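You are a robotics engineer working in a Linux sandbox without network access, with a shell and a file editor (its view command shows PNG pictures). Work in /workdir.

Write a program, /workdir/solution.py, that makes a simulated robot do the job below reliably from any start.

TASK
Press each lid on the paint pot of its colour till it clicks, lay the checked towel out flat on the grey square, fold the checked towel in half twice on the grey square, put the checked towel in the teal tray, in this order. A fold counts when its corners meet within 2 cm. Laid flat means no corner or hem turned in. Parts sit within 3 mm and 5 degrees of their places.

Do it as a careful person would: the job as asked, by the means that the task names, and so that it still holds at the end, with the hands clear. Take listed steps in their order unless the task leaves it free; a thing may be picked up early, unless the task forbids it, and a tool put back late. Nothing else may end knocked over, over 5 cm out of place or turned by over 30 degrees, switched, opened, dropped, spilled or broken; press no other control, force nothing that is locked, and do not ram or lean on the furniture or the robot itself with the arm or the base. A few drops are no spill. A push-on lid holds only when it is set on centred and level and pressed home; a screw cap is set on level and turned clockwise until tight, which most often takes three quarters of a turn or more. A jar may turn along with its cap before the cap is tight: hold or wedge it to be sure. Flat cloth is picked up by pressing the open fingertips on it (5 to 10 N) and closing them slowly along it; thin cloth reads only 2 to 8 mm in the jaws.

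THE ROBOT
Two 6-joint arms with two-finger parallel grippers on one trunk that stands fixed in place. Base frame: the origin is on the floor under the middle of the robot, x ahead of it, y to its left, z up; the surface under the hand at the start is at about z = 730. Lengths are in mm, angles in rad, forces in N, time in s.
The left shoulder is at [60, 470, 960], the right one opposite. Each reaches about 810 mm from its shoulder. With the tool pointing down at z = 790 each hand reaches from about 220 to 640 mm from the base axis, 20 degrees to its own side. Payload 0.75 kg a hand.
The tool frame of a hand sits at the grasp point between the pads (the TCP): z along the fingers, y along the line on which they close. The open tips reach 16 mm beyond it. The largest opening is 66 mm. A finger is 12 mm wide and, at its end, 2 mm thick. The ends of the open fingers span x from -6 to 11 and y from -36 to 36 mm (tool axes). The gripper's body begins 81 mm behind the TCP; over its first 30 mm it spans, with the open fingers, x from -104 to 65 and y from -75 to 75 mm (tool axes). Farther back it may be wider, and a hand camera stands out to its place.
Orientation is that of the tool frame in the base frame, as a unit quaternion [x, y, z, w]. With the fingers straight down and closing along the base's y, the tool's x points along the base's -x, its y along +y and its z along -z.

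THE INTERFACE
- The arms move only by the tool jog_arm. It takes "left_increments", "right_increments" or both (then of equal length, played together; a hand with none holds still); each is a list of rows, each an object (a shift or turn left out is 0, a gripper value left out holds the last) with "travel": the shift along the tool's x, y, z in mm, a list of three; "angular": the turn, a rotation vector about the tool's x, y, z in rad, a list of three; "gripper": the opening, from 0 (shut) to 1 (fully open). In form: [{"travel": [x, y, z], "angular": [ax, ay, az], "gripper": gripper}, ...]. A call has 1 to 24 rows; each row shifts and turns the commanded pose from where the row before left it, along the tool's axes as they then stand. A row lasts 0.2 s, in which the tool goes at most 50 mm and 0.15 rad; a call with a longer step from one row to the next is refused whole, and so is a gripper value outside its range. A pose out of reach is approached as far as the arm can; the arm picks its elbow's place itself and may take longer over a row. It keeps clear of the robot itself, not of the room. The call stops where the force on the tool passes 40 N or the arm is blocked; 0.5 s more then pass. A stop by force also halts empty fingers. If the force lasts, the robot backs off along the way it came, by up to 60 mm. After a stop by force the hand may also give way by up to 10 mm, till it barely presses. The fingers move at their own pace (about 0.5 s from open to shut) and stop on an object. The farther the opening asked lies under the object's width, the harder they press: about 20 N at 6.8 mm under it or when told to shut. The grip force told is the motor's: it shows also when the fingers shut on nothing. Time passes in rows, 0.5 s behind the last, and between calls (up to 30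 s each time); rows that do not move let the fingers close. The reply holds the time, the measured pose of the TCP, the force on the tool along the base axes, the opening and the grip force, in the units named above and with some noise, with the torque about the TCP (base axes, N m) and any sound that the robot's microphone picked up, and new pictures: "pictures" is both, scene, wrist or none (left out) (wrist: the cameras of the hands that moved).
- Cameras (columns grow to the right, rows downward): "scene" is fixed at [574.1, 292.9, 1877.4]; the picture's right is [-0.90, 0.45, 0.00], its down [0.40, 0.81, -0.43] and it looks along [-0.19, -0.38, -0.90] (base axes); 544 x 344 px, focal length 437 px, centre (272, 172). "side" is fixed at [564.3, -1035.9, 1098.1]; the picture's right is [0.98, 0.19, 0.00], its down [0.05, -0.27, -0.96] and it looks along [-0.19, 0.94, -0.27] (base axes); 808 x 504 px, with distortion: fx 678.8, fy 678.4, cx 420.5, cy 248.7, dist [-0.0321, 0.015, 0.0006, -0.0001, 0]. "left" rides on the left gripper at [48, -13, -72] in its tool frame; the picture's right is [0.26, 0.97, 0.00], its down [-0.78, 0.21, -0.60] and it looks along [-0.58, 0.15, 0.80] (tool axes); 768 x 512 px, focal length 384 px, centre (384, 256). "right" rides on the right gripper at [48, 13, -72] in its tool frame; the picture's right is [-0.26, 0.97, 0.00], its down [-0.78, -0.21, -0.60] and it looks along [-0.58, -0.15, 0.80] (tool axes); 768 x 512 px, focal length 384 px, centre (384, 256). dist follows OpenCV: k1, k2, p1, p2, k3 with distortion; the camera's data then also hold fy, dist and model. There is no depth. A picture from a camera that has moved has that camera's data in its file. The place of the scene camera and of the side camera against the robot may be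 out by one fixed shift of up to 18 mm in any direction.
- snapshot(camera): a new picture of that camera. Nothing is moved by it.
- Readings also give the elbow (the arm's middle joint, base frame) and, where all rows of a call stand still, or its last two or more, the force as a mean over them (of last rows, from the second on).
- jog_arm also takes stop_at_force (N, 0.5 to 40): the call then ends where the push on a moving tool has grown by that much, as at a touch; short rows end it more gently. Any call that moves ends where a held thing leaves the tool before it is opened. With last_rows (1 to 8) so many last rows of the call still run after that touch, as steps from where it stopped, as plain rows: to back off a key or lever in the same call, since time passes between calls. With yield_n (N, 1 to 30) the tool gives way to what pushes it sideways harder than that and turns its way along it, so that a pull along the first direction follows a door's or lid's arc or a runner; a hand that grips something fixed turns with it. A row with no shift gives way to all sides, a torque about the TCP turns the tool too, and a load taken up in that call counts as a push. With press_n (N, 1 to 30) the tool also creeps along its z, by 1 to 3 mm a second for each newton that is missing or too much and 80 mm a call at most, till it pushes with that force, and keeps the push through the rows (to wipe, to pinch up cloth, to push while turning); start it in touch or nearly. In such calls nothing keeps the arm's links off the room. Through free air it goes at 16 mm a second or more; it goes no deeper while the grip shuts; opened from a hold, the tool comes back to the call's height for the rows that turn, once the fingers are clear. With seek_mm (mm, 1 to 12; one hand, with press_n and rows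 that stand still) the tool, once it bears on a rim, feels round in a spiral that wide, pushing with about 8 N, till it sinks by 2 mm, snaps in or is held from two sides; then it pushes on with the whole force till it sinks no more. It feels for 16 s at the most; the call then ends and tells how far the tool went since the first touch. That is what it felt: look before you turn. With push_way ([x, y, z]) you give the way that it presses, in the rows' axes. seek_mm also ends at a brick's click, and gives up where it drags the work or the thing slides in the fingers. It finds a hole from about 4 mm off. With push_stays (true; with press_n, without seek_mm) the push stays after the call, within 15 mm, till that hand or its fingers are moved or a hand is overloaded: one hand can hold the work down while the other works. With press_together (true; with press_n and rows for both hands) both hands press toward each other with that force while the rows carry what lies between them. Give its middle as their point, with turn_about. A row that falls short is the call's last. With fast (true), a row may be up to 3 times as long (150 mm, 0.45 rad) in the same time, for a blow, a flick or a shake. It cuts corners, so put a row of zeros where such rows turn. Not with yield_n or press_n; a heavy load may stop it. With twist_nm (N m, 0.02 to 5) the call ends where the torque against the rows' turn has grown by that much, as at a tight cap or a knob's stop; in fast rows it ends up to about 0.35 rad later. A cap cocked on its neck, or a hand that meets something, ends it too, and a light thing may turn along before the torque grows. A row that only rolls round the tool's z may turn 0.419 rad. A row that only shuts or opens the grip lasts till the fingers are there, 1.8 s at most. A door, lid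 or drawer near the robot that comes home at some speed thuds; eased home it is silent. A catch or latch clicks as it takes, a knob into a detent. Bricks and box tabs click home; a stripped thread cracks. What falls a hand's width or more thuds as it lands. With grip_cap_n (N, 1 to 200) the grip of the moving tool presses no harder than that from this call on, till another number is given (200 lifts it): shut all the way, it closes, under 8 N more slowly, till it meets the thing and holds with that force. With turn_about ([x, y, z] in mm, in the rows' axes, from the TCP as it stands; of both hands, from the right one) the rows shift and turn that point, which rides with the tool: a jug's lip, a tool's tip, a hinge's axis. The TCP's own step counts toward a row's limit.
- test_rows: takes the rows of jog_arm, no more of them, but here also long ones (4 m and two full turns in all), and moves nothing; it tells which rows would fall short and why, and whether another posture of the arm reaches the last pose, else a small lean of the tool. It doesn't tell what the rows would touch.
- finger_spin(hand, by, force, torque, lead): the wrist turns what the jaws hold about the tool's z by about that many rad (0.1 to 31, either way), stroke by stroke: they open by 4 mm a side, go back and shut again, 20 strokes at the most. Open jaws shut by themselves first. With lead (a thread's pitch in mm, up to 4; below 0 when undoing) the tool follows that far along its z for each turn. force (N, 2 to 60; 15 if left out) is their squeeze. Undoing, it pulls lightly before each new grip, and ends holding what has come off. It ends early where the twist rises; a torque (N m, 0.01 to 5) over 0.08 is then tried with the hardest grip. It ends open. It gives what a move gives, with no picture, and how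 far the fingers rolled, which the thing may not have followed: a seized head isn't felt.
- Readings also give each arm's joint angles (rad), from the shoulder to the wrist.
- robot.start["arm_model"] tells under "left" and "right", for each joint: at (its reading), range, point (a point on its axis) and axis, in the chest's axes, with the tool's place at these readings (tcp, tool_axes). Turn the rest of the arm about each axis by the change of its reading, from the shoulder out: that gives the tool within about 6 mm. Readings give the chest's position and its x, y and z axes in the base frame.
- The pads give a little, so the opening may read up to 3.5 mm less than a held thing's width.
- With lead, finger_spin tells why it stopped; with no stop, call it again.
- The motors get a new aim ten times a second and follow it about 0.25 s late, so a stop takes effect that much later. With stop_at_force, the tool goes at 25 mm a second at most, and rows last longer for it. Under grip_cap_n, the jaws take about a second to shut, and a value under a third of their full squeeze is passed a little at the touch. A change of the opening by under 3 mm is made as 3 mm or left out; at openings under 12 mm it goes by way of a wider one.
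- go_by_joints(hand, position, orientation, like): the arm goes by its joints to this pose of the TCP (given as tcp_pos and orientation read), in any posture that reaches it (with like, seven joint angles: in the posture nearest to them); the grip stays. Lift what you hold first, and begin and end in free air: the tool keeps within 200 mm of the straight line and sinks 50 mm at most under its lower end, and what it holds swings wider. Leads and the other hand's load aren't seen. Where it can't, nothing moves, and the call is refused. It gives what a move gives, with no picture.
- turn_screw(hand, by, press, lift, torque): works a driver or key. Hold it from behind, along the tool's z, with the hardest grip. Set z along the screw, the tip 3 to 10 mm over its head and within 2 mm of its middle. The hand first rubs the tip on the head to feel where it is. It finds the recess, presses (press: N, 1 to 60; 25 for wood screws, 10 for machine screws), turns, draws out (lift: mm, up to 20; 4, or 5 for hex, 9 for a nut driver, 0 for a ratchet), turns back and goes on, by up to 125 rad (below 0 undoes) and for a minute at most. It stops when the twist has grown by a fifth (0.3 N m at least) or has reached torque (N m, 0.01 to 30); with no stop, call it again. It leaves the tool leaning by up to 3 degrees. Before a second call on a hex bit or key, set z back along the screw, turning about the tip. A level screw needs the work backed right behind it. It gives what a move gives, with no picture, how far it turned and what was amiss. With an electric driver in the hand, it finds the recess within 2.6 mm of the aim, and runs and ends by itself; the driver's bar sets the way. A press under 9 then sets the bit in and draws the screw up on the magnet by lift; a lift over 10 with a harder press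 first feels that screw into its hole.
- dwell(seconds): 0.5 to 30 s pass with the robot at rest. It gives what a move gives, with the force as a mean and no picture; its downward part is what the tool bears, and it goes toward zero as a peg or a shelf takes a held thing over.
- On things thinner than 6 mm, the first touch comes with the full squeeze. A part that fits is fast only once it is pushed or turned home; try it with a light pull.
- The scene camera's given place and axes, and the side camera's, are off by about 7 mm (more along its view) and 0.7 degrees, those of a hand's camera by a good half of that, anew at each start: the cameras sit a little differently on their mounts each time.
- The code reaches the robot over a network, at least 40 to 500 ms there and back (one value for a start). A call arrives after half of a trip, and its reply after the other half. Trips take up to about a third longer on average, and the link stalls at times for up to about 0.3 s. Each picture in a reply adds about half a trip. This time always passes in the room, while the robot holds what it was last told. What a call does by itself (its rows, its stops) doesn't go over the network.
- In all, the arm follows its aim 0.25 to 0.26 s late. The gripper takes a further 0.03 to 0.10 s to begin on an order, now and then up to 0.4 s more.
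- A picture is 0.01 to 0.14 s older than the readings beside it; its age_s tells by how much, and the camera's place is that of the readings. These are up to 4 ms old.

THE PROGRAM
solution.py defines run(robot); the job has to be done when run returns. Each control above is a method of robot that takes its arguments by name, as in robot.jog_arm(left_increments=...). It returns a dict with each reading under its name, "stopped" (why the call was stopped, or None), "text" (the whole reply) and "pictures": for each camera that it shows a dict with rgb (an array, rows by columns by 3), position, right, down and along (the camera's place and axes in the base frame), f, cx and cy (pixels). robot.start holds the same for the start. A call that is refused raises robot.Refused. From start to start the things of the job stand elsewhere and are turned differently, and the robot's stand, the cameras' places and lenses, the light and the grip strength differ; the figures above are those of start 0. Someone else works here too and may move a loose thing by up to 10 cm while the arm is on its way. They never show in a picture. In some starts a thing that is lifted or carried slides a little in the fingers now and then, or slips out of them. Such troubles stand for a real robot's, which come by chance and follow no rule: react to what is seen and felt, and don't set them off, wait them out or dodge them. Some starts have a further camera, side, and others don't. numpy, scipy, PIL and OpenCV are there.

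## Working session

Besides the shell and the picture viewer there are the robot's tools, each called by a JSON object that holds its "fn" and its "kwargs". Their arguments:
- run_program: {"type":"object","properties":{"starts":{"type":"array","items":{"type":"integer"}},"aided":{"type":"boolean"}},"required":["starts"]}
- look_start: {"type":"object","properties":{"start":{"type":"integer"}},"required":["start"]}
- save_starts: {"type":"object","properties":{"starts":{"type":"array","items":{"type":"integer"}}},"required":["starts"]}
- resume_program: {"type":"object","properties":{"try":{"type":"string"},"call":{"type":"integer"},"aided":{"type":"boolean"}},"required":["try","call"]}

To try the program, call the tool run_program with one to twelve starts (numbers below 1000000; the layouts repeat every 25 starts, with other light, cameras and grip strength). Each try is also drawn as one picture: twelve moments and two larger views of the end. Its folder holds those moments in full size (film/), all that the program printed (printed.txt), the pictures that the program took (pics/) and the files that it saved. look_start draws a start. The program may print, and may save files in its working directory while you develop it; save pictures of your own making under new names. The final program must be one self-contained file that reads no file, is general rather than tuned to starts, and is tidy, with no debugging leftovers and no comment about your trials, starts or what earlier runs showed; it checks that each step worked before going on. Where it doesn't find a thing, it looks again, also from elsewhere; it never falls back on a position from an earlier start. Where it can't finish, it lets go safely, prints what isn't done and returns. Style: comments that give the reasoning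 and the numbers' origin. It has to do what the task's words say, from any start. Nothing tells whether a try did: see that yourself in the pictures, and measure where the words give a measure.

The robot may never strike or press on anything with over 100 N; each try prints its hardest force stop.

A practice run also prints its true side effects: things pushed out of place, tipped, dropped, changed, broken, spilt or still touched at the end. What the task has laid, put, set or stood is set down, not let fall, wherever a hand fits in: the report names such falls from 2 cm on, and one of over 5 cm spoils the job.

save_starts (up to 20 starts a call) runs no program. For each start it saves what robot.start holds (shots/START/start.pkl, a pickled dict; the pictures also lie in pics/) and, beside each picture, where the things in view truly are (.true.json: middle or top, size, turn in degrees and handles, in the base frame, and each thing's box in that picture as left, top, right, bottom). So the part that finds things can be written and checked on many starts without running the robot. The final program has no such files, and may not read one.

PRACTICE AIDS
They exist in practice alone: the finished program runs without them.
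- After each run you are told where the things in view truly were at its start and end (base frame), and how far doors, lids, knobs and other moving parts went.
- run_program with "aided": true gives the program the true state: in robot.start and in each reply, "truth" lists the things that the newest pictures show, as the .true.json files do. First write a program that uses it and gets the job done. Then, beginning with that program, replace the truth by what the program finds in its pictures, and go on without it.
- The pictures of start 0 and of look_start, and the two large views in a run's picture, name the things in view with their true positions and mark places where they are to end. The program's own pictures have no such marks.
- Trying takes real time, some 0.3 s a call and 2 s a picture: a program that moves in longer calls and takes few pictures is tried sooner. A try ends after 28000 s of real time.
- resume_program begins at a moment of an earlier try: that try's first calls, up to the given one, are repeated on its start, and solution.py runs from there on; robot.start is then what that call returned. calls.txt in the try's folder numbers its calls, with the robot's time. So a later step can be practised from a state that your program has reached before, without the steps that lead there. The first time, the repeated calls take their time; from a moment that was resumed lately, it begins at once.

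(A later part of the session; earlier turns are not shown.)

```bash
cd /workdir && ls && wc -l src/*.py dev/devlog.py dev/tools.py && cat mk.py && cat src/a_head.py src/b_arm.py
```

```text
dev
geo.py
last.sh
lg.sh
lib.py
mk.py
mont.py
outl.py
pics
runs
shots
solution.py
src
src_old1
start0
summ.sh
tmp
truth.py
  159 src/a_head.py
  348 src/b_arm.py
  169 src/c_square.py
  100 src/d_lidsee.py
  211 src/e_lids.py
  188 src/f_clothsee.py
   25 src/f_tray.py
  161 src/g_towel.py
  253 src/h_job.py
   54 dev/devlog.py
   93 dev/tools.py
 1761 total
import sys,glob,pickle,re
args=sys.argv[1:]; extra=''
if '--from' in args:
    i=args.index('--from'); run=args[i+1]; del args[i:i+2]
    s=int(run.split('start')[1])%25
    d=pickle.load(open(f'/workdir/shots/{s}/start.pkl','rb'))
    st=[l for l in open(f'/workdir/runs/{run}/log.txt') if l.startswith('STATE')][0].split(' ',2)[2]
    extra=f"\nMODEL={d['arm_model']!r}\nSTATE={st}\ndef resumed(robot):\n    robot.start['arm_model']=MODEL; robot.start['chest position']=[0,0,960]\n    rig=Rig(robot); load_state(rig,STATE); save_state(rig); return rig\n"
parts=[open(p).read() for p in sorted(glob.glob('/workdir/src/*.py'))]
parts+= [open('/workdir/dev/devlog.py').read(),extra]+[open(p).read() for p in args]
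s='\n'.join(parts); compile(s,'s','exec'); open('/workdir/solution.py','w').write(s)
"""Lids onto the paint pots; towel laid flat, folded twice and put in the tray.

Lengths are in mm and angles in degrees unless a name says otherwise. A hand's
pose is the point between its fingertips and the tool's axes, both as they
truly are: each arm is first calibrated on the grid of the grey square.
"""
from collections import namedtuple
from functools import cached_property
from itertools import permutations

import cv2
import numpy as np
from scipy import ndimage
from scipy.optimize import least_squares
from scipy.spatial.transform import Rotation

TABLE = 730.0
UP = np.array([0.0, 0.0, 1.0])
TIP = 16.0  # the fingertips lie this far beyond the TCP
OPEN = 66.0  # the widest opening

# Sizes of the things, measured in the pictures.
SQUARE = np.array([500.0, 560.0])  # the grey square, along x and y
GRID = 50.0  # the pitch of its grid ...
GRID_START = np.array([35.0, 40.0])  # ... and its first lines, from the near right corner


class Unfinished(Exception):
    """A step cannot be completed."""


# ---------------------------------------------------------------- geometry

def vec(*values):
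    return np.array(values, float)


def at(xy, z):
    return vec(xy[0], xy[1], z)


def norm(v):
    return float(np.linalg.norm(v))


def unit(v):
    return np.asarray(v, float) / max(norm(v), 1e-9)


def across(v):
    """The plane vector v turned a quarter turn to the left."""
    return vec(-v[1], v[0])


def bearing(v):
    return float(np.degrees(np.arctan2(v[1], v[0])))


def heading(angle):
    return vec(np.cos(np.radians(angle)), np.sin(np.radians(angle)))


def wrap(value, period=360.0):
    return (value + period / 2) % period - period / 2


def turn(rotvec):
    return Rotation.from_rotvec(rotvec).as_matrix()


def rotvec(matrix):
    return Rotation.from_matrix(matrix).as_rotvec()


def tool(yaw, lean=0.0, towards=None):
    """Tool axes with the hand camera facing yaw and the tips swung out by lean.

    The tips swing towards yaw unless told otherwise, which keeps both at one height.
    """
    axis = -across(heading(yaw if towards is None else towards))
    return (turn(at(axis, 0) * np.radians(lean)) @ turn(UP * np.radians(yaw))
            @ np.diag([-1.0, 1.0, -1.0]))


def tilt_and_yaw(axes):
    """Tool axes split into a turn about a level axis (x and y, rad) and the yaw of the upright hand."""
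    axis = np.cross(-UP, axes[:, 2])
    tilt = unit(axis) * np.arctan2(norm(axis), -axes[2, 2])
    return tilt[:2], bearing(-(turn(-tilt) @ axes)[:2, 0])


def white_of(pixels):
    """The colour of white under this light: the mean of the brighter, nearly grey pixels."""
    pixels = pixels.reshape(-1, 3)
    level = pixels.mean(1)
    greyish = (np.ptp(pixels, axis=1) < 0.22 * level) & (pixels.max(1) < 252)
    if greyish.sum() < 50:
        return np.full(3, 200.0)
    pixels, level = pixels[greyish], level[greyish]
    return pixels[level >= np.percentile(level, 70)].mean(0)


class View:
    """A picture with its camera's pose."""

    def __init__(self, picture):
        self.rgb = np.asarray(picture["rgb"])
        self.f = float(picture["f"])
        self.centre = vec(picture["cx"], picture["cy"]) - 0.5  # pixel middles are whole numbers here
        self.position = np.array(picture["position"], float)
        self.axes = np.column_stack([picture["right"], picture["down"], picture["along"]]).astype(float)
        self.free = np.ones(self.rgb.shape[:2], bool)  # pixels that the robot does not hide
        self.white = white_of(self.rgb[::4, ::4].astype(np.float32))
        self.classes = None  # what it shows of the towel, once worked out

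    def project(self, points):
        local = (np.asarray(points, float) - self.position) @ self.axes
        return local[..., :2] / np.maximum(local[..., 2:], 1e-3) * self.f + self.centre

    def hide(self, hulls):
        """Mark what lies behind the convex hulls of these sets of points as not seen."""
        hidden = np.zeros(self.free.shape, np.uint8)
        for hull in hulls:
            local = (hull - self.position) @ self.axes
            edges = np.concatenate([local + (other - local) * t for other in local for t in np.linspace(0, 1, 9)])
            edges = edges[edges[:, 2] > 4]  # the part in front of the lens
            if len(edges):
                outline = edges[:, :2] / edges[:, 2:] * self.f + self.centre
                cv2.fillConvexPoly(hidden, cv2.convexHull(outline.astype(np.int32)), 1)
        self.free &= hidden == 0

    def rays(self, pixels):
        plane = (np.asarray(pixels, float) - self.centre) / self.f
        return np.concatenate([plane, np.ones_like(plane[..., :1])], -1) @ self.axes.T

    def on_plane(self, pixels, z):
        rays = self.rays(pixels)
        return self.position[:2] + rays[..., :2] * (z - self.position[2]) / np.minimum(rays[..., 2:], -1e-3)

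    def pixels(self):
        rows, cols = np.indices(self.rgb.shape[:2])
        return np.dstack([cols, rows])

    @staticmethod
    def cells(low, high, cell, z):
        """Points of the plane z between two corners, indexed [x, y]."""
        x, y = np.meshgrid(np.arange(low[0], high[0], cell), np.arange(low[1], high[1], cell), indexing="ij")
        return np.dstack([x, y, np.full_like(x, z)])

    def sample(self, image, points):
        """An image of this view's size at the pixels of points; 0 outside."""
        uv = np.clip(self.project(points), -9, 9999).astype(np.float32)
        return cv2.remap(np.asarray(image, np.float32), uv if uv.ndim == 3 else uv[None], None, cv2.INTER_LINEAR)

    def from_above(self, low, high, cell=1.0, z=TABLE):
        """The plane z between two corners, and which of its cells are seen."""
        points = self.cells(low, high, cell, z)
        return self.sample(self.rgb, points), self.sample(self.free, points) > 0.99

# ---------------------------------------------------------------- the arms

JOINTS = [0, 1, 3, 4, 5, 6]  # the third of the seven readings belongs to no joint
# How far off the calibration's unknowns are likely to be: six joint zeros, the
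# hand camera's turn and shift on its mount, and the shift of the whole arm.
SPREAD = np.r_[np.radians([1.5, 0.5, 0.6, 3, 2.5, 3]), np.radians([0.4] * 3), [4.0] * 3, 15, 15, 1.5]
# How far each joint trails its command, measured by stepping it to and fro.
FRICTION = np.radians([0.1, 0.3, 0.38, 0.15, 0.18, 0.1])
# From shoulder to wrist the links are 606 mm long. Short of 580 the elbow keeps
# enough bend to be steered, and short of 550 enough for fine work.
STRETCH, EASY_STRETCH = 580.0, 550.0
ROLL = 160.0  # the hand turns half a turn either way from the arm's bearing; this leaves a margin


class Arm:
    """One arm's kinematics, and the errors that lie between its readings and the truth."""

    def __init__(self, name, start):
        model = start["arm_model"][name]
        chest = np.array(start["chest position"], float)
        self.name = name
        self.axis = np.array([unit(model["axis"][j]) for j in JOINTS])
        self.point = np.array([model["point"][j] for j in JOINTS]) + chest
        self.zero = np.array([model["at"][j] for j in JOINTS])
        self.range = np.array([model["range"][j] for j in JOINTS])
        self.tcp = np.array(model["tcp"]) + chest
        self.axes = Rotation.from_matrix(model["tool_axes"]).as_matrix()
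        self.shoulder = self.point[1]
        self.error = np.zeros(len(SPREAD))
        self.sightings = []
        self.lead = np.zeros(6)  # by how much each joint's command is ahead of the joint
        self.update(start)

    def update(self, reply):
        self.read_tcp = np.array(reply[self.name + "_tcp_pos"], float)
        self.read_axes = Rotation.from_quat(reply[self.name + "_orientation"]).as_matrix()
        self.joints = np.array(reply[self.name + "_joint angles"], float)[JOINTS]
        self.elbow = np.array(reply[self.name + "_elbow"], float)
        self.width = reply[self.name + "_gripper_width"]
        self.squeeze = reply[self.name + "_grip_force"]
        self.force = np.array(reply[self.name + "_ft_force"], float)

    def forward(self, joints):
        """The TCP, the tool's axes and the Jacobian at these joint angles."""
        spin, shift, axes, points = np.eye(3), np.zeros(3), [], []
        steps = turn(self.axis * (joints - self.zero)[:, None])
        for axis, point, step in zip(self.axis, self.point, steps):
            axes.append(spin @ axis)
            points.append(spin @ point + shift)
            shift = shift + spin @ (point - step @ point)
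            spin = spin @ step
        tcp = spin @ self.tcp + shift
        return tcp, spin @ self.axes, np.vstack([np.cross(axes, tcp - np.array(points)).T, np.transpose(axes)])

    def inverse(self, tcp, axes):
        """Joint angles for a pose, elbow up, or None where it is out of reach."""
        way = tcp - 200 * axes[:, 2] - self.shoulder  # the wrist lies 200 mm behind the TCP
        waist = np.arctan2(way[1], way[0])
        roll = np.radians(wrap(bearing(axes[:2, 1]) - 90 - np.degrees(waist)))
        joints = vec(waist * self.axis[0, 2], 0.4, 1.7, 0, 1.0, roll * -self.axis[0, 2])
        weight = np.repeat([1.0, 200.0], 3)
        for _ in range(40):
            here, here_axes, jacobian = self.forward(joints)
            miss = np.r_[tcp - here, rotvec(axes @ here_axes.T)] * weight
            if norm(miss) < 0.02:
                inside = np.all((joints > self.range[:, 0]) & (joints < self.range[:, 1]))
                return joints if inside else None
            jacobian = jacobian * weight[:, None]
            step = np.linalg.solve(jacobian.T @ jacobian + 4 * np.eye(6), jacobian.T @ miss)
            joints = joints + step * min(1.0, 0.4 / np.abs(step).max())
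        return None

    def correction(self, joints, error=None):
        """The turn and shift that take a read pose to the true one at these joint angles."""
        error = self.error if error is None else error
        tcp, axes, _ = self.forward(joints)
        true_tcp, true_axes, _ = self.forward(joints + error[:6])
        spin = true_axes @ axes.T
        return spin, true_tcp + error[12:] - spin @ tcp

    def pose(self):
        spin, shift = self.correction(self.joints)
        axes = spin @ self.read_axes
        return spin @ self.read_tcp + shift + TIP * axes[:, 2], axes

    @property
    def tip(self):
        return self.pose()[0]

    def as_read(self, tip, axes):
        """What TCP and axes will read when the hand truly has this pose."""
        tcp = tip - TIP * axes[:, 2]
        joints = self.inverse(tcp - self.error[12:], axes)
        spin, shift = self.correction(self.joints if joints is None else joints - self.error[:6])
        return spin.T @ (tcp - shift), spin.T @ axes

    def with_lead(self, poses):
        """The commands for a run of read poses: each joint is led by its friction, the way it is to go."""
        commands, last = [], None
        for tcp, axes in poses:
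            joints = self.inverse(tcp, axes)
            if joints is not None:
                # The shoulder's friction grows with its load, and so with the reach.
                friction = FRICTION + np.eye(6)[1] * np.radians(0.0017) * norm((tcp - self.shoulder)[:2])
                if last is not None:
                    # A very small turn takes up only part of the lead, so that it cannot overshoot by much.
                    self.lead = np.clip(self.lead + 4 * (joints - last), -friction, friction)
                last = joints
            twist = self.forward(self.joints if last is None else last)[2] @ self.lead
            commands.append((tcp + twist[:3], turn(twist[3:]) @ axes))
        return commands

    def stretch(self, tip, axes):
        return norm(tip - (200 + TIP) * axes[:, 2] - self.shoulder)

    def lean_for(self, tip, stretch=STRETCH):
        """The least lean with which the arm reaches tip."""
        needed = [self.stretch(tip, tool(self.bearing(tip), lean)) for lean in range(71)]
        return next((lean for lean, s in enumerate(needed) if s < stretch), int(np.argmin(needed)))

    def eased(self, tcp, axes, stretch):
        """The pose leaned about the fingertips until it needs no more than this stretch: a straight elbow locks."""
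        tip = tcp + TIP * axes[:, 2]
        outward = turn(at(-across(heading(self.bearing(tip))), 0) * np.radians(0.25))
        while stretch < self.stretch(tip, axes) > self.stretch(tip, outward @ axes):
            axes = outward @ axes
        return tip - TIP * axes[:, 2], axes

    def bearing(self, point):
        return bearing(np.asarray(point)[:2] - self.shoulder[:2])

    def reaching(self, tip, yaw=None):
        """A pose at tip, as upright as the reach allows and as near to yaw as the wrist's stops do."""
        towards = self.bearing(tip)
        roll = 0.0 if yaw is None else np.clip(wrap(yaw - towards), -ROLL, ROLL)
        return tip, tool(towards + roll, self.lean_for(tip), towards)

    def ends(self, start, end):
        """Two poses as position, tilt and yaw (rad), the yaw going the long way if the wrist's stop is in the short."""
        (tilt, yaw), (end_tilt, end_yaw) = tilt_and_yaw(start[1]), tilt_and_yaw(end[1])
        change, swing = wrap(end_yaw - yaw), self.bearing(end[0]) - self.bearing(start[0])
        if abs(change - swing) > 15:
            change = wrap(end_yaw - self.bearing(end[0])) - wrap(yaw - self.bearing(start[0])) + swing
        return np.r_[start[0], tilt, np.radians(yaw)], np.r_[end[0], end_tilt, np.radians(yaw + change)]

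    def camera(self, reading, error=None):
        """The hand camera's true position and axes, from the readings that came with a picture."""
        error = self.error if error is None else error
        joints, hand_axes, position, axes = reading
        spin, shift = self.correction(joints, error)
        return (spin @ (position + hand_axes @ error[9:12]) + shift,
                spin @ turn(hand_axes @ error[6:9]) @ axes)

    def hulls(self):
        """Sets of points whose convex hulls cover the fingers, the hand and the forearm."""
        tip, axes = self.pose()
        fingers = [[(x, side * (self.width / 2 + y), z - TIP) for z, xs, ys in FINGER for x in xs for y in ys]
                   for side in (-1, 1)]
        ball = 55 * np.vstack([np.eye(3), -np.eye(3)])
        forearm = np.vstack([tip - (200 + TIP) * axes[:, 2] + ball, self.elbow + ball])
        return [tip + np.array(points) @ axes.T for points in fingers + [HULL]] + [forearm]

    def view(self, picture, other):
        """A hand camera's picture with its true pose, and its fingers and the other arm masked out."""
        view = View(picture)
        view.reading = (self.joints, self.read_axes, view.position, view.axes)
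        view.position, view.axes = self.camera(view.reading)
        view.tip, view.hand_axes = self.pose()
        view.hide(self.hulls()[:2] + other.hulls())
        return view

    def calibrate(self, reading=None, position=None, axes=None):
        """Refit the errors, with one more sighting of where the camera truly was."""
        if reading is not None:
            self.sightings.append((reading, position, axes))

        def misses(scaled):
            out = [scaled]
            for reading, position, axes in self.sightings:
                model_position, model_axes = self.camera(reading, scaled * SPREAD)
                # The grid gives the camera to about 0.5 mm and 0.1 degrees.
                out += [(model_position - position) / 0.5, np.degrees(rotvec(model_axes @ axes.T)) / 0.1]
            return np.concatenate(out)

        self.error = least_squares(misses, self.error / SPREAD, loss="soft_l1", f_scale=3.0).x * SPREAD


# The fingers widen from the tips to their roots: tool z, then the spans in x and y.
FINGER = [(17.5, (-7.5, 9), (-1.5, 4)), (-45, (-34, 36), (-1.5, 24)), (-80, (-34, 36), (-1.5, 40))]

# The hand's outermost points in tool axes, from the fingertips: the box on its
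# bracket, the finger rail, the camera and the wrist.
HULL = np.array([(x, side * y, z) for side in (-1, 1) for xs, y, zs in (
    ((-110, -65), 25, (-100, -151)), ((-22, 22), 75, (-97, -127)), ((65,), 30, (-78, -104)),
    ((-35, 35), 35, (-160, -230))) for x in xs for z in zs])
# The room: the wall and its sill in x from the square's corner; the robot's own bench.
WALL, SILL, SILL_Z = 515.0, 462.0, 900.0
BENCH_X, BENCH_Z = 178.0, 832.0
OVER_ALL = 850.0  # fingertips at this height clear everything on the counter


class Rig:
    """Both arms, moved by their true poses."""

    def __init__(self, robot):
        self.robot = robot
        self.left, self.right = Arm("left", robot.start), Arm("right", robot.start)
        self.corner = None  # the grey square's near right corner
        self.scene_corner = None  # the same, as the scene camera has it
        self.snaps = 0  # how many have been heard

    def jog(self, rows, **options):
        """Play rows, given for each arm, in calls of at most 24."""
        count = max(len(r) for r in rows.values())
        for first in range(0, count, 24):
            reply = self.robot.jog_arm(
                **{arm.name + "_increments": r[first:first + 24] for arm, r in rows.items()}, **options)
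            self.left.update(reply)
            self.right.update(reply)
            self.snaps += any(line.startswith("heard") and ("snap" in line or "click" in line)
                              for line in reply["text"].splitlines())
            trace(self, rows, reply, options)
            if reply["stopped"]:
                for arm in rows:  # a stop sets the command to where the hand is
                    arm.lead = np.zeros(6)
                break
        return reply

    def move(self, paths, step=45.0, width=None, rest=0, **options):
        """Take each arm through its poses, starting from where it is read to be.

        The arms pass their n-th poses together; step is the most that a row of 0.2 s goes.
        """
        paths = {arm: path if isinstance(path, list) else [path] for arm, path in paths.items()}
        legs = [dict(zip(paths, goals)) for goals in zip(*paths.values())]
        poses = {arm: [(arm.read_tcp, arm.read_axes)] for arm in paths}
        for leg in legs:
            self.extend(poses, {arm: arm.as_read(*goal) for arm, goal in leg.items()}, step, 0.13, STRETCH + 12)
        if len(legs) > 1 and any(arm.inverse(*pose) is None for arm in poses for pose in poses[arm]):
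            # Rows are relative, so one that falls short would shift all later legs: start each afresh.
            for leg in legs:
                reply = self.move(leg, step, width, rest * (leg is legs[-1]), **options)
                if reply["stopped"]:
                    break
            return reply
        led = {arm: arm.with_lead(poses[arm]) for arm in paths}
        commands = {arm: led[arm][:1] for arm in paths}
        for goals in list(zip(*led.values()))[1:]:
            self.extend(commands, dict(zip(led, goals)), 49.9, 0.145, np.inf)  # the limits of a row
        rows = {arm: [{"travel": (axes.T @ (next_tcp - tcp)).tolist(), "angular": rotvec(axes.T @ next_axes).tolist()}
                      for (tcp, axes), (next_tcp, next_axes) in zip(path, path[1:])] + [{} for _ in range(rest)]
                for arm, path in commands.items()}
        if width is not None:
            for arm_rows in rows.values():
                arm_rows[0]["gripper"] = width / OPEN
        return self.jog(rows, **options)

    @staticmethod
    def extend(paths, goals, step, radians, stretch):
        """Continue each arm's list of poses to its goal, all in the same number of even steps."""
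        ends = {arm: arm.ends(path[-1], goals[arm]) for arm, path in paths.items()}
        count = int(max(np.ceil(max(norm((end - start)[:3]) / step, norm((end - start)[3:]) / radians, 0.5))
                        for start, end in ends.values()))
        while True:
            more = {arm: [arm.eased(x[:3], turn(at(x[3:5], 0)) @ tool(np.degrees(x[5])), stretch)
                          for x in np.linspace(start, end, count + 1)] for arm, (start, end) in ends.items()}
            if count > 200 or all(norm(rotvec(a[1].T @ b[1])) <= radians
                                  for path in more.values() for a, b in zip(path, path[1:])):
                break
            count += 1
        for arm, path in more.items():
            paths[arm] += path[1:]

    def settle(self, poses, within=2.0, degrees=1.0, tries=5, **options):
        """Joint friction leaves a hand some mm short: ask for the rest until it is there."""
        for attempt in range(tries + 1):
            off = {}
            for arm, (tip, axes) in poses.items():
                here, here_axes = arm.pose()
                if norm(tip - here) > within or np.degrees(norm(rotvec(axes @ here_axes.T))) > degrees:
                    off[arm] = (tip, axes)
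            if not off or attempt == tries:
                return not off
            self.move(off, step=20.0, **options)

    def room(self, arm, tip, axes):
        """By how many mm a pose is clear of the furniture and of the arm's own limits."""
        tcp = tip - TIP * axes[:, 2]
        joints = arm.inverse(tcp, axes)
        if joints is None:
            return -100.0
        x, _, z = (tip + HULL @ axes.T).T
        ahead = self.corner[0] + np.where(z > SILL_Z - 20, SILL, WALL) - x
        behind = np.maximum(x - BENCH_X, z - BENCH_Z) + 8  # the robot keeps off its bench by itself
        stops = np.minimum(joints - arm.range[:, 0], arm.range[:, 1] - joints)
        return min(ahead.min(), behind.min(), z.min() - 755,  # the tray's rim
                   600 - arm.stretch(tip, axes),
                   2 * np.degrees(stops.min()), np.degrees(abs(joints[4])))  # a straight wrist cannot be steered

    def best_axes(self, arm, tip, options):
        """Of (cost, axes) options the cheapest that has room at tip and on the last 45 mm before it."""
        best, least = None, np.inf
        for cost, axes in sorted(options, key=lambda option: option[0]):
            if cost < least:
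                room = min(self.room(arm, tip - back * axes[:, 2], axes) for back in (0, 45))
                cost += 6 * max(0.0, 14 - room) + 30 * max(0.0, 5 - room)
                cost += max(0.0, arm.stretch(tip, axes) - EASY_STRETCH)
                if cost < least:
                    best, least = axes, cost
        return best

    def level(self, arm, tip, yaw):
        """The most upright pose at tip with both fingertips at one height."""
        return tip, self.best_axes(arm, tip, [(abs(lean), tool(yaw, lean)) for lean in range(-45, 46, 3)])

    def press(self, arm, rows, force, **options):
        """Play rows while pushing straight down."""
        return self.jog({arm: rows}, press_n=force, push_way=(arm.pose()[1].T @ -UP).tolist(), **options)

    def travel(self, arm, tip, axes, height=OVER_ALL, **options):
        """Go to a pose over the top of things, turning the hand only well away from sill and bench."""
        def stage(point):
            return vec(np.clip(point[0], 270, self.corner[0] + 300), point[1], max(point[2], height))

        here, here_axes = arm.pose()
        path = [(here - np.clip(height - here[2], 0, 45) * here_axes[:, 2], here_axes), (stage(here), here_axes),
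                (stage(tip), axes), (tip, axes)]
        path = [pose for pose, before in zip(path, [(here, here_axes)] + path)
                if norm(pose[0] - before[0]) > 1 or pose[1] is not before[1]]
        return self.move({arm: path}, **options)

    def grip(self, arms, *widths, **options):
        return self.jog({arm: [{"gripper": w / OPEN} for w in widths] for arm in arms}, **options)

    def look(self, arm):
        """A picture from a hand at rest."""
        reply = self.jog({arm: [{}]}, pictures="wrist")
        return arm.view(reply["pictures"][arm.name], self.right if arm is self.left else self.left)

    def overview(self):
        """A picture from the scene camera, shifted to agree with the arms and with these masked out."""
        view = View(self.robot.snapshot(camera="scene")["pictures"]["scene"])
        if self.scene_corner is not None:
            view.position += at(self.corner - self.scene_corner, 0)
            view.hide(self.left.hulls() + self.right.hulls())
        return view
```

```bash
cd /workdir && cat src/g_towel.py
```

```text
# ---------------------------------------------------------------- handling cloth

SIGHT = unit(vec(-0.26, 0, 1.04))  # the middle of the part of the picture that the fingers leave free
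JAWS = 50.0  # the opening that a pinch begins with; from under 40 the stiff cloth raises no pleat
# How far inside a corner it is pinched at the first, second and third try. Nearer to it, the tip stays bent.
DEPTHS = (44, 50, 58)


class Hands:
    """Looking at cloth, pinching it, carrying it and letting it go."""

    def __init__(self, rig):
        self.rig, self.left, self.right = rig, rig.left, rig.right
        self.twist = {}  # for each hand that holds cloth: its yaw less the bearing of the cloth that leaves it

    def spot(self, x, y, height=0.0):
        return at(self.rig.corner + (x, y), TABLE + height)

    def in_reach(self, arm, x, y, height, way, lean):
        """x and y from the square's corner, moved along way until the arm reaches them with this lean."""
        place = vec(x, y)
        while arm.lean_for(self.spot(*place, height)) > lean and norm(place - (x, y)) < 300:
            place += 5 * vec(*way)
        return place

    def park(self, arm):
        tip = self.spot(70, 520, 270) if arm is self.left else self.spot(70, -330, 250)
        if norm(arm.tip - tip) > 30:
            self.rig.travel(arm, *arm.reaching(tip), width=OPEN)

    def view_of(self, arm, point, distance, yaw):
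        """A picture with point in the free part, from as straight above as the arm reaches."""
        poses = []
        for lean in range(0, 51, 5):
            axes = tool(yaw, lean, arm.bearing(point))
            tip = at(point, TABLE) - axes @ (LENS + distance * SIGHT)
            poses.append((min(self.rig.room(arm, tip, axes), 20), -lean, tip, axes))
            if poses[-1][0] == 20:
                break
        self.rig.travel(arm, *max(poses, key=lambda pose: pose[:2])[2:], height=TABLE + 90, width=OPEN)
        return self.rig.look(arm)

    def outline(self, arm, point, yaw=0.0, distance=470, most=4):
        """Look at point, and on from there until all of the towel is seen."""
        views = []
        while point is not None and len(views) < most:
            views.append(self.view_of(arm, point, distance, yaw))
            outline = Outline(views, self.rig.corner)
            point = outline.beyond([other.tip for other in self.twist])
        debug(outline, views)
        return outline

    def pinch(self, arm, middle, axes, way, opening=JAWS):
        """Press both fingertips on the cloth and shut them; tells whether they hold it."""
        rig = self.rig
        rig.travel(arm, at(middle, TABLE + 45), axes, height=TABLE + 90, width=opening)
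        for height, step in ((15, 12), (4, 8)):
            if rig.move({arm: (at(middle, TABLE + height), axes)}, step=step, stop_at_force=16)["stopped"]:
                break
        rig.press(arm, [{}] * 4, 8)
        # With a set force the jaws close on against the friction of the counter; without, they stall.
        rig.press(arm, [{"gripper": 0.0}, {}, {}], 8, grip_cap_n=16)
        rig.move({arm: (arm.tip + 16 * UP, axes)}, step=10, width=0)
        say('PINCH', arm.name, middle - rig.corner, 'at', arm.tip[:2] - middle, arm.width, arm.squeeze)
        if self.holds(arm):
            self.twist[arm] = wrap(tilt_and_yaw(axes)[1] - way)
        return arm in self.twist

    @staticmethod
    def holds(*arms):
        return all(0.8 < arm.width < 14 and arm.squeeze > 1 for arm in arms)

    def hold_for(self, arm, outline, tip, least):
        """The hand's pose for a pinch as near to a tip of the outline as both fingers find cloth."""
        options, middles = [], {}
        inside = morph(outline.mask, cv2.MORPH_ERODE, 5)
        depths = np.arange(least, 71, 2)[:, None]
        side = 1 if arm is self.left else -1
        for twist in side * np.arange(-45, 121, 15):  # the wrist can keep these while the cloth is carried
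            yaw = bearing(tip.inward) + twist
            feet = np.array([jaw * (JAWS / 2) * across(heading(yaw)) + end * heading(yaw)
                             for jaw in (-1, 1) for end in (-3, 3)])
            fits = outline.value(inside, (tip.point + depths * tip.inward)[:, None] + feet).all(1)
            depth = depths[fits.argmax(), 0] if fits.any() else least + 8
            for lean in range(-42, 43, 7):
                axes = tool(yaw, lean)
                middles[id(axes)] = tip.point + depth * tip.inward
                options.append((depth + 40 * (not fits.any()) + 20 * abs(np.sin(np.radians(twist)))
                                + abs(twist) / 20 + abs(lean) / 2, axes))
        axes = self.rig.best_axes(arm, at(tip.point + least * tip.inward, TABLE), options)
        return middles[id(axes)], axes

    def take(self, arm, tip):
        """Look at a tip of the outline from nearby, for it may have been moved, and pinch it; deeper at each try."""
        for least in DEPTHS:
            yaw = arm.bearing(tip.point) + np.clip(wrap(bearing(tip.inward) - arm.bearing(tip.point)), -120, 120)
            outline = self.outline(arm, tip.point + 20 * tip.inward, yaw, 260, 1)
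            near = [other for other in outline.tips() if norm(other.point - tip.point) < 50]
            if not near:
                return False
            tip = min(near, key=lambda other: norm(other.point - tip.point) + other.angle / 5)
            middle, axes = self.hold_for(arm, outline, tip, least)
            say('TIP', tip.point - self.rig.corner, int(bearing(tip.inward)), 'depth', int(norm(middle - tip.point)), 'twist', int(wrap(tilt_and_yaw(axes)[1] - bearing(tip.inward))))
            if self.pinch(arm, middle, axes, bearing(tip.inward)):
                return True
        return False

    def held(self, arm, tip, way):
        """A pose at tip in which the held cloth leaves the fingers in the direction way; level if near the counter."""
        yaw = way + self.twist[arm]
        if tip[2] < TABLE + 12 and abs(wrap(yaw - arm.bearing(tip))) < ROLL:
            return self.rig.level(arm, tip, yaw)
        return arm.reaching(tip, yaw)

    def carry(self, ways, stations, gap=0.0, **options):
        """Carry the cloth through stations (x, y, height); the second of two hands keeps gap to the left."""
        self.rig.move({arm: [self.held(arm, self.spot(x, y + k * gap, height), way) for x, y, height in stations]
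                       for k, (arm, way) in enumerate(ways.items())}, **options)
        return self.holds(*ways)

    def lift(self, height):
        self.rig.move({arm: (at(arm.tip, TABLE + height), arm.pose()[1]) for arm in self.twist}, step=25)
        return self.holds(*self.twist)

    def gap(self):
        return norm(self.left.tip - self.right.tip)

    def stretch(self):
        """Draw the hands apart until the cloth between them is taut, and give the gap at which it just is."""
        arms, pulls = (self.left, self.right), []
        while self.gap() < norm(TOWEL) and self.holds(*arms) and len(pulls) < 30:
            way = unit(self.left.tip - self.right.tip)
            self.rig.move({arm: (arm.tip + side * 6 * way, arm.pose()[1]) for arm, side in zip(arms, (1, -1))}, step=6)
            pulls.append((self.right.force - self.left.force) @ way)
            if pulls[-1] > min(min(pulls) + 7, 22):  # the least pull read is the joints' friction
                break
        say('TAUT', round(self.gap()), np.array(pulls))
        return self.gap() - 14

    def smooth_down(self, ways):
        """Open the fingers while they press, which flattens the pleat, and stroke the slack out to the corner."""
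        for arm, way in reversed(ways.items()):
            stroke = {"travel": (arm.pose()[1].T @ at(-6 * heading(way), 0)).tolist()}
            self.rig.press(arm, [{}] * 3, 4)
            self.rig.press(arm, [{"gripper": JAWS / OPEN}, {}, {}] + [stroke] * 6, 4, push_stays=True)
        self.withdraw()

    def let_go(self):
        """Set down whatever is held and open the hands."""
        if not self.twist:
            return
        high = [arm for arm in self.twist if self.holds(arm) and arm.tip[2] > TABLE + 50]
        for arm in high:
            self.rig.move({arm: arm.reaching(at(arm.tip, TABLE + 35), tilt_and_yaw(arm.pose()[1])[1])}, step=25)
        self.rig.grip(self.twist, JAWS)
        self.withdraw()

    def withdraw(self):
        self.rig.move({arm: (arm.tip + 70 * UP, arm.pose()[1]) for arm in self.twist}, step=20)
        self.twist = {}
```

```bash
cd /workdir && cat src/h_job.py
```

```text
# ---------------------------------------------------------------- spreading, folding and putting away

LANE = 95.0  # x, from the square's corner, of the line that the towel is drawn out along
# Where a hand looks for the towel: the arm's name, x and y from the square's corner, and yaw.
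SEARCHES = [("left", 90, -60, -60), ("left", 150, 250, 0), ("right", 250, -200, 0), ("right", 100, -380, 0),
            ("left", 330, 350, 0)]


class Towel(Hands):
    """The towel's part of the job.

    Cloth is always laid by letting it hang and then dragging it while the hands sink. As its lowest
    edge touches down they sink by only 2 in 5, since a steeper descent tucks that edge under.
    """

    def __init__(self, rig):
        super().__init__(rig)
        self.tray = None
        self.moved = False

    def find(self, x=None, y=None, distance=470):
        """The towel's whole outline with the hands clear of it, looking first at x and y."""
        for name, x, y, yaw in [("left", x, y, 0)] * (x is not None) + SEARCHES:
            arm, other = (self.left, self.right) if name == "left" else (self.right, self.left)
            self.park(other)
            outline = self.outline(arm, self.spot(x, y), yaw, distance)
            if outline.found:
                return outline
        raise Unfinished("the towel is not to be seen")

    def find_tray(self):
        if self.rig.scene_corner is not None:
            self.tray = find_tray(self.rig.overview(), self.rig.corner) or self.tray
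        for x, y in ((330, -170), (250, -50), (330, -300)):
            if self.tray is None:
                self.tray = find_tray(self.view_of(self.right, self.spot(x, y), 450, 0), self.rig.corner)
        if self.tray is None:
            raise Unfinished("the tray is not to be seen")
        say('TRAY', self.tray[0] - self.rig.corner, bearing(self.tray[1]))

    def off_tray(self, points):
        """How far points lie outside the tray's rim; negative inside it."""
        middle, way = self.tray
        return np.max(abs((points[..., :2] - middle) @ np.array([across(way), way]).T) - TRAY / 2, -1)

    def margin(self):
        """y for the towel's right hem: on the square, and clear of the tray, which may jut onto it."""
        return next((y for y in range(18, 150, 4)
                     if self.off_tray(self.rig.corner + np.linspace((0, y), (320, y), 30)).min() > 15), 150)

    def reaches(self, arm, tip):
        return arm.lean_for(at(tip.point + DEPTHS[0] * tip.inward, TABLE)) <= 42

    # ---- spreading

    def take_to_square(self):
        """Take the towel off a lid, if that has not been done yet; tells whether it was taken now."""
        if self.moved:
            return False
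        for _ in range(4):
            self.moved = self.moved or self.draw_out(self.find())
            self.let_go()
        self.park(self.left)
        return True

    def draw_out(self, outline, last_grip=None):
        """The left hand hangs the towel from a tip and lays it along the lane; it then still holds that tip.

        The corner that is farthest from the grip hangs lowest, and so trails and comes to lie free.
        """
        def merit(tip):
            far = 0.0 if last_grip is None else norm(tip.point - last_grip) / 400
            return (outline.cornerness(tip) + far - self.left.lean_for(at(tip.point, TABLE)) / 60
                    - (self.off_tray(tip.point) < 30))

        tips = sorted(outline.tips(), key=merit)
        near = [tip for tip in tips if self.reaches(self.left, tip)]
        if not near:
            self.park(self.left)
            tips = [tip for tip in tips if self.reaches(self.right, tip)]
            if tips and self.take(self.right, tips[-1]) and self.lift(150):
                self.carry({self.right: -90}, [(LANE, -100, 150), (LANE, 100, 30)], step=25)
            return False
        self.park(self.right)
        if not (self.take(self.left, near[-1]) and self.lift(160)):
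            return False
        first = -150 - self.rig.corner[1]  # as far to the right as the arm reaches up there
        last = min(515, self.in_reach(self.right, LANE, 300, 0, (0, -1), 40)[1] + 330)
        way = {self.left: -90}
        # Hung from a corner the towel is up to 430 long, from elsewhere down to 300.
        return (self.carry(way, [(LANE, first + 100, 455), (LANE, first, 435)], step=35, rest=4)
                and self.carry(way, [(LANE, first + 400, 285), (LANE, last - 15, 110), (LANE, last, 25)], step=25))

    def show_ears(self):
        """The right hand takes the trailing corner too, and the towel is laid folded along the line between the two.

        If that is a diagonal, the other two corners then stick out towards the robot.
        """
        outline = self.outline(self.right, self.spot(LANE, self.left.tip[1] - self.rig.corner[1] - 370), 70, 380, 1)
        tips = [tip for tip in outline.tips() if self.reaches(self.right, tip) and norm(tip.point - self.left.tip[:2]) > 250]
        if not tips or not self.take(self.right, max(tips, key=lambda tip: norm(tip.point - self.left.tip[:2])
                                                     + 50 * outline.cornerness(tip))):
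            return False
        ways, y = {self.right: 90, self.left: -90}, self.margin() + 25
        if not self.carry(ways, [(LANE, y + 30, 225)], self.gap() - 15, step=25):
            return False
        gap, far = self.stretch() - 5, self.in_reach(self.right, 280, y, 0, (-1, 0), 36)[0]
        truth_towel(self.rig, 'diag')
        # The two flaps hang 130 to 205 low.
        if (self.carry(ways, [(-10, y, 210)], gap, step=25, rest=3)
                and self.carry(ways, [(0.6 * far, y, 135), (far, y, 9)], gap, step=20)):
            self.smooth_down(ways)
        truth_towel(self.rig, 'ears')
        return True

    def lay_by_hem(self, first, second):
        """Hang the towel from both ends of a long hem and lay it out, with the same face up as the hem has now."""
        towards = first.point[1] > second.point[1]  # the hem is on the robot's side of the cloth
        ways = {self.right: 45 if towards else 135, self.left: -45 if towards else -135}
        self.park(self.right)
        if not (self.take(self.left, first if towards else second)
                and self.take(self.right, second if towards else first)):
            return
        y, gap = self.margin() + 48, min(self.gap() - 10, 280)
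        if not (self.lift(120) and self.carry(ways, [(170, y + 15, 300)], gap, step=25)):
            return
        gap = self.stretch()
        truth_towel(self.rig, 'hem')
        if towards:
            start, end = self.in_reach(self.right, 360, y, 260, (-1, 0), 58)[0], 62
        else:
            start, end = -10, self.in_reach(self.right, 285, y, 0, (-1, 0), 40)[0]
        # The far hem hangs 225 low under the hands and 260 between them.
        if (self.carry(ways, [(start, y, 265)], gap, step=25, rest=3)
                and self.carry(ways, [(start + 0.42 * (end - start), y, 208), (end, y, 9)], gap, step=20)):
            truth_towel(self.rig, 'laid')
            self.smooth_down(ways)
            truth_towel(self.rig, 'smoothed')

    def has_shape(self, outline, size, dent, wave):
        """Whether the outline is a rectangle of this size on the square, with its corners out and its sides straight."""
        corners, worst_dent, worst_wave = outline.quadrangle()
        off = np.linalg.norm(np.roll(corners, -1, 0) - corners, axis=1) - np.tile(sorted(size)[::-1], 2)
        place = outline.edge - self.rig.corner
        say('SHAPE', size, 'off', off, 'dent %.1f wave %.1f area %.2f' % (worst_dent, worst_wave, outline.area / np.prod(size)), place.min(0), place.max(0))
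        return (abs(off).max() < 22 and worst_dent < dent and worst_wave < wave and outline.area > 0.93 * np.prod(size)
                and place.min() > -4 and np.all(place < SQUARE + 4))

    def spread(self):
        """Lay the towel out flat on the square; gives its outline."""
        outline, last_grip, lays = self.find(), None, 0
        for _ in range(14):
            if self.has_shape(outline, TOWEL, 18, 14):
                return outline
            hems = [(score + 0.2 * min(map(outline.cornerness, ends)), *ends) for score, *ends in outline.hems()
                    if score > 0.4 and self.can_take(*ends)]
            say('HEMS', [round(float(h[0]), 2) for h in outline.hems()], [round(float(h[0]), 2) for h in hems])
            # A fold that runs along the stripes looks like a hem: start afresh if two lays have not opened the towel.
            if hems and lays < (4 if outline.area > 0.75 * TOWEL.prod() else 2):
                self.lay_by_hem(*max(hems, key=lambda hem: hem[0])[1:])
                last_grip, lays = None, lays + 1
            else:
                sure = last_grip is not None or max(map(outline.cornerness, outline.tips()), default=0) > 0.6
                drawn = self.draw_out(outline, last_grip)
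                truth_towel(self.rig, 'drawn')
                last_grip, lays = self.left.tip[:2] if drawn else None, 0
                if drawn and sure and self.show_ears():
                    last_grip = None
            self.let_go()
            outline = self.find(150, 230)
        raise Unfinished("the towel does not lie flat")

    def can_take(self, *ends):
        right, left = sorted(ends, key=lambda tip: tip.point[1])
        return (unit(left.point - right.point)[1] > 0.3 and self.reaches(self.right, right)
                and self.reaches(self.left, left))

    # ---- folding

    def pinch_at(self, arm, point, yaw):
        return any(self.pinch(arm, point, self.rig.level(arm, at(point, TABLE), yaw)[1], yaw, opening)
                   for opening in (JAWS, 58, 64))

    def release_crease(self, way):
        """Open a little and push the standing pleat over, on along the way that it was dragged."""
        self.rig.grip(self.twist, 14)
        self.rig.move({arm: (arm.tip + at(22 * way, 2), arm.pose()[1]) for arm in self.twist}, step=12)
        self.withdraw()

    def fold_lengthwise(self, outline):
        """Lift the towel by its long middle line, so that both halves hang alike, and lay it down doubled."""
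        corners = outline.quadrangle()[0]
        right, left = sorted(((corners[1] + corners[2]) / 2, (corners[3] + corners[0]) / 2), key=lambda end: end[1])
        way, ways = unit(left - right), {self.right: 90, self.left: -90}
        self.park(self.right)
        if not (self.pinch_at(self.left, left - 35 * way, bearing(-way))
                and self.pinch_at(self.right, right + 35 * way, bearing(way)) and self.lift(140)):
            return False
        y, gap = self.margin() + 35, self.gap()
        start = self.in_reach(self.right, 310, y, 130, (-1, 0), 55)[0]
        truth_towel(self.rig, 'hung1')
        # Less the pleat in the jaws, each half hangs 115 low.
        if not (self.carry(ways, [(start, y, 132)], gap, step=20, rest=3)
                and self.carry(ways, [(0.42 * start + 46, y, 80), (80, y, 9)], gap, step=15)):
            return False
        self.release_crease(vec(-1, 0))
        truth_towel(self.rig, 'fold1')
        return True

    def fold_across(self, outline):
        """Lift the doubled towel by its middle and lay it down doubled again, its open end to the right."""
        corners = outline.quadrangle()[0]
        way = unit(corners[1] + corners[2] - corners[0] - corners[3])
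        yaw = wrap(bearing(way) - 90, 180)
        if not (self.pinch_at(self.left, corners.mean(0), yaw) and self.lift(205)):
            return False
        truth_towel(self.rig, 'hung2')
        # Less the pleat, each half hangs 185 low.
        if not (self.carry({self.left: 0}, [(135, -110, 198)], step=20, rest=3)
                and self.carry({self.left: 0}, [(135, 60, 135), (135, 225, 10)], step=15)):
            return False
        truth_towel(self.rig, 'laid2')
        self.release_crease(vec(0, 1))
        truth_towel(self.rig, 'fold2')
        return True

    # ---- putting away

    def put_away(self, outline):
        """Take the folded towel by its open end, which clamps the layers together, and draw it into the tray."""
        corners = outline.quadrangle()[0]
        near, far = sorted(((corners[1] + corners[2]) / 2, (corners[3] + corners[0]) / 2), key=lambda end: end[1])
        self.park(self.left)
        if not (self.pinch_at(self.right, near + 22 * unit(far - near), bearing(far - near)) and self.lift(200)):
            return False
        truth_towel(self.rig, 'hung3')
        self.find_tray()
        middle, way = self.tray
        way = way * np.sign(way[1])
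        middle = middle - self.rig.corner + 8 * across(way)
        start, end = middle + (TRAY[1] / 2 + 20) * way, middle - (TOWEL[1] / 4 - 15) * way
        ways = {self.right: bearing(way)}
        start = self.in_reach(self.right, *start, 190, (-0.5, -0.9), 58)
        # The rim holds the hanging end back, so that it cannot tuck under.
        if not (self.carry(ways, [(*start, 215), (*start, 188)], step=20, rest=2)
                and self.carry(ways, [(*end, TRAY_FLOOR + 12)], step=15)):
            return False
        truth_towel(self.rig, 'laid3')
        self.rig.grip(self.twist, JAWS)
        self.withdraw()
        truth_towel(self.rig, 'tray')
        return True
```

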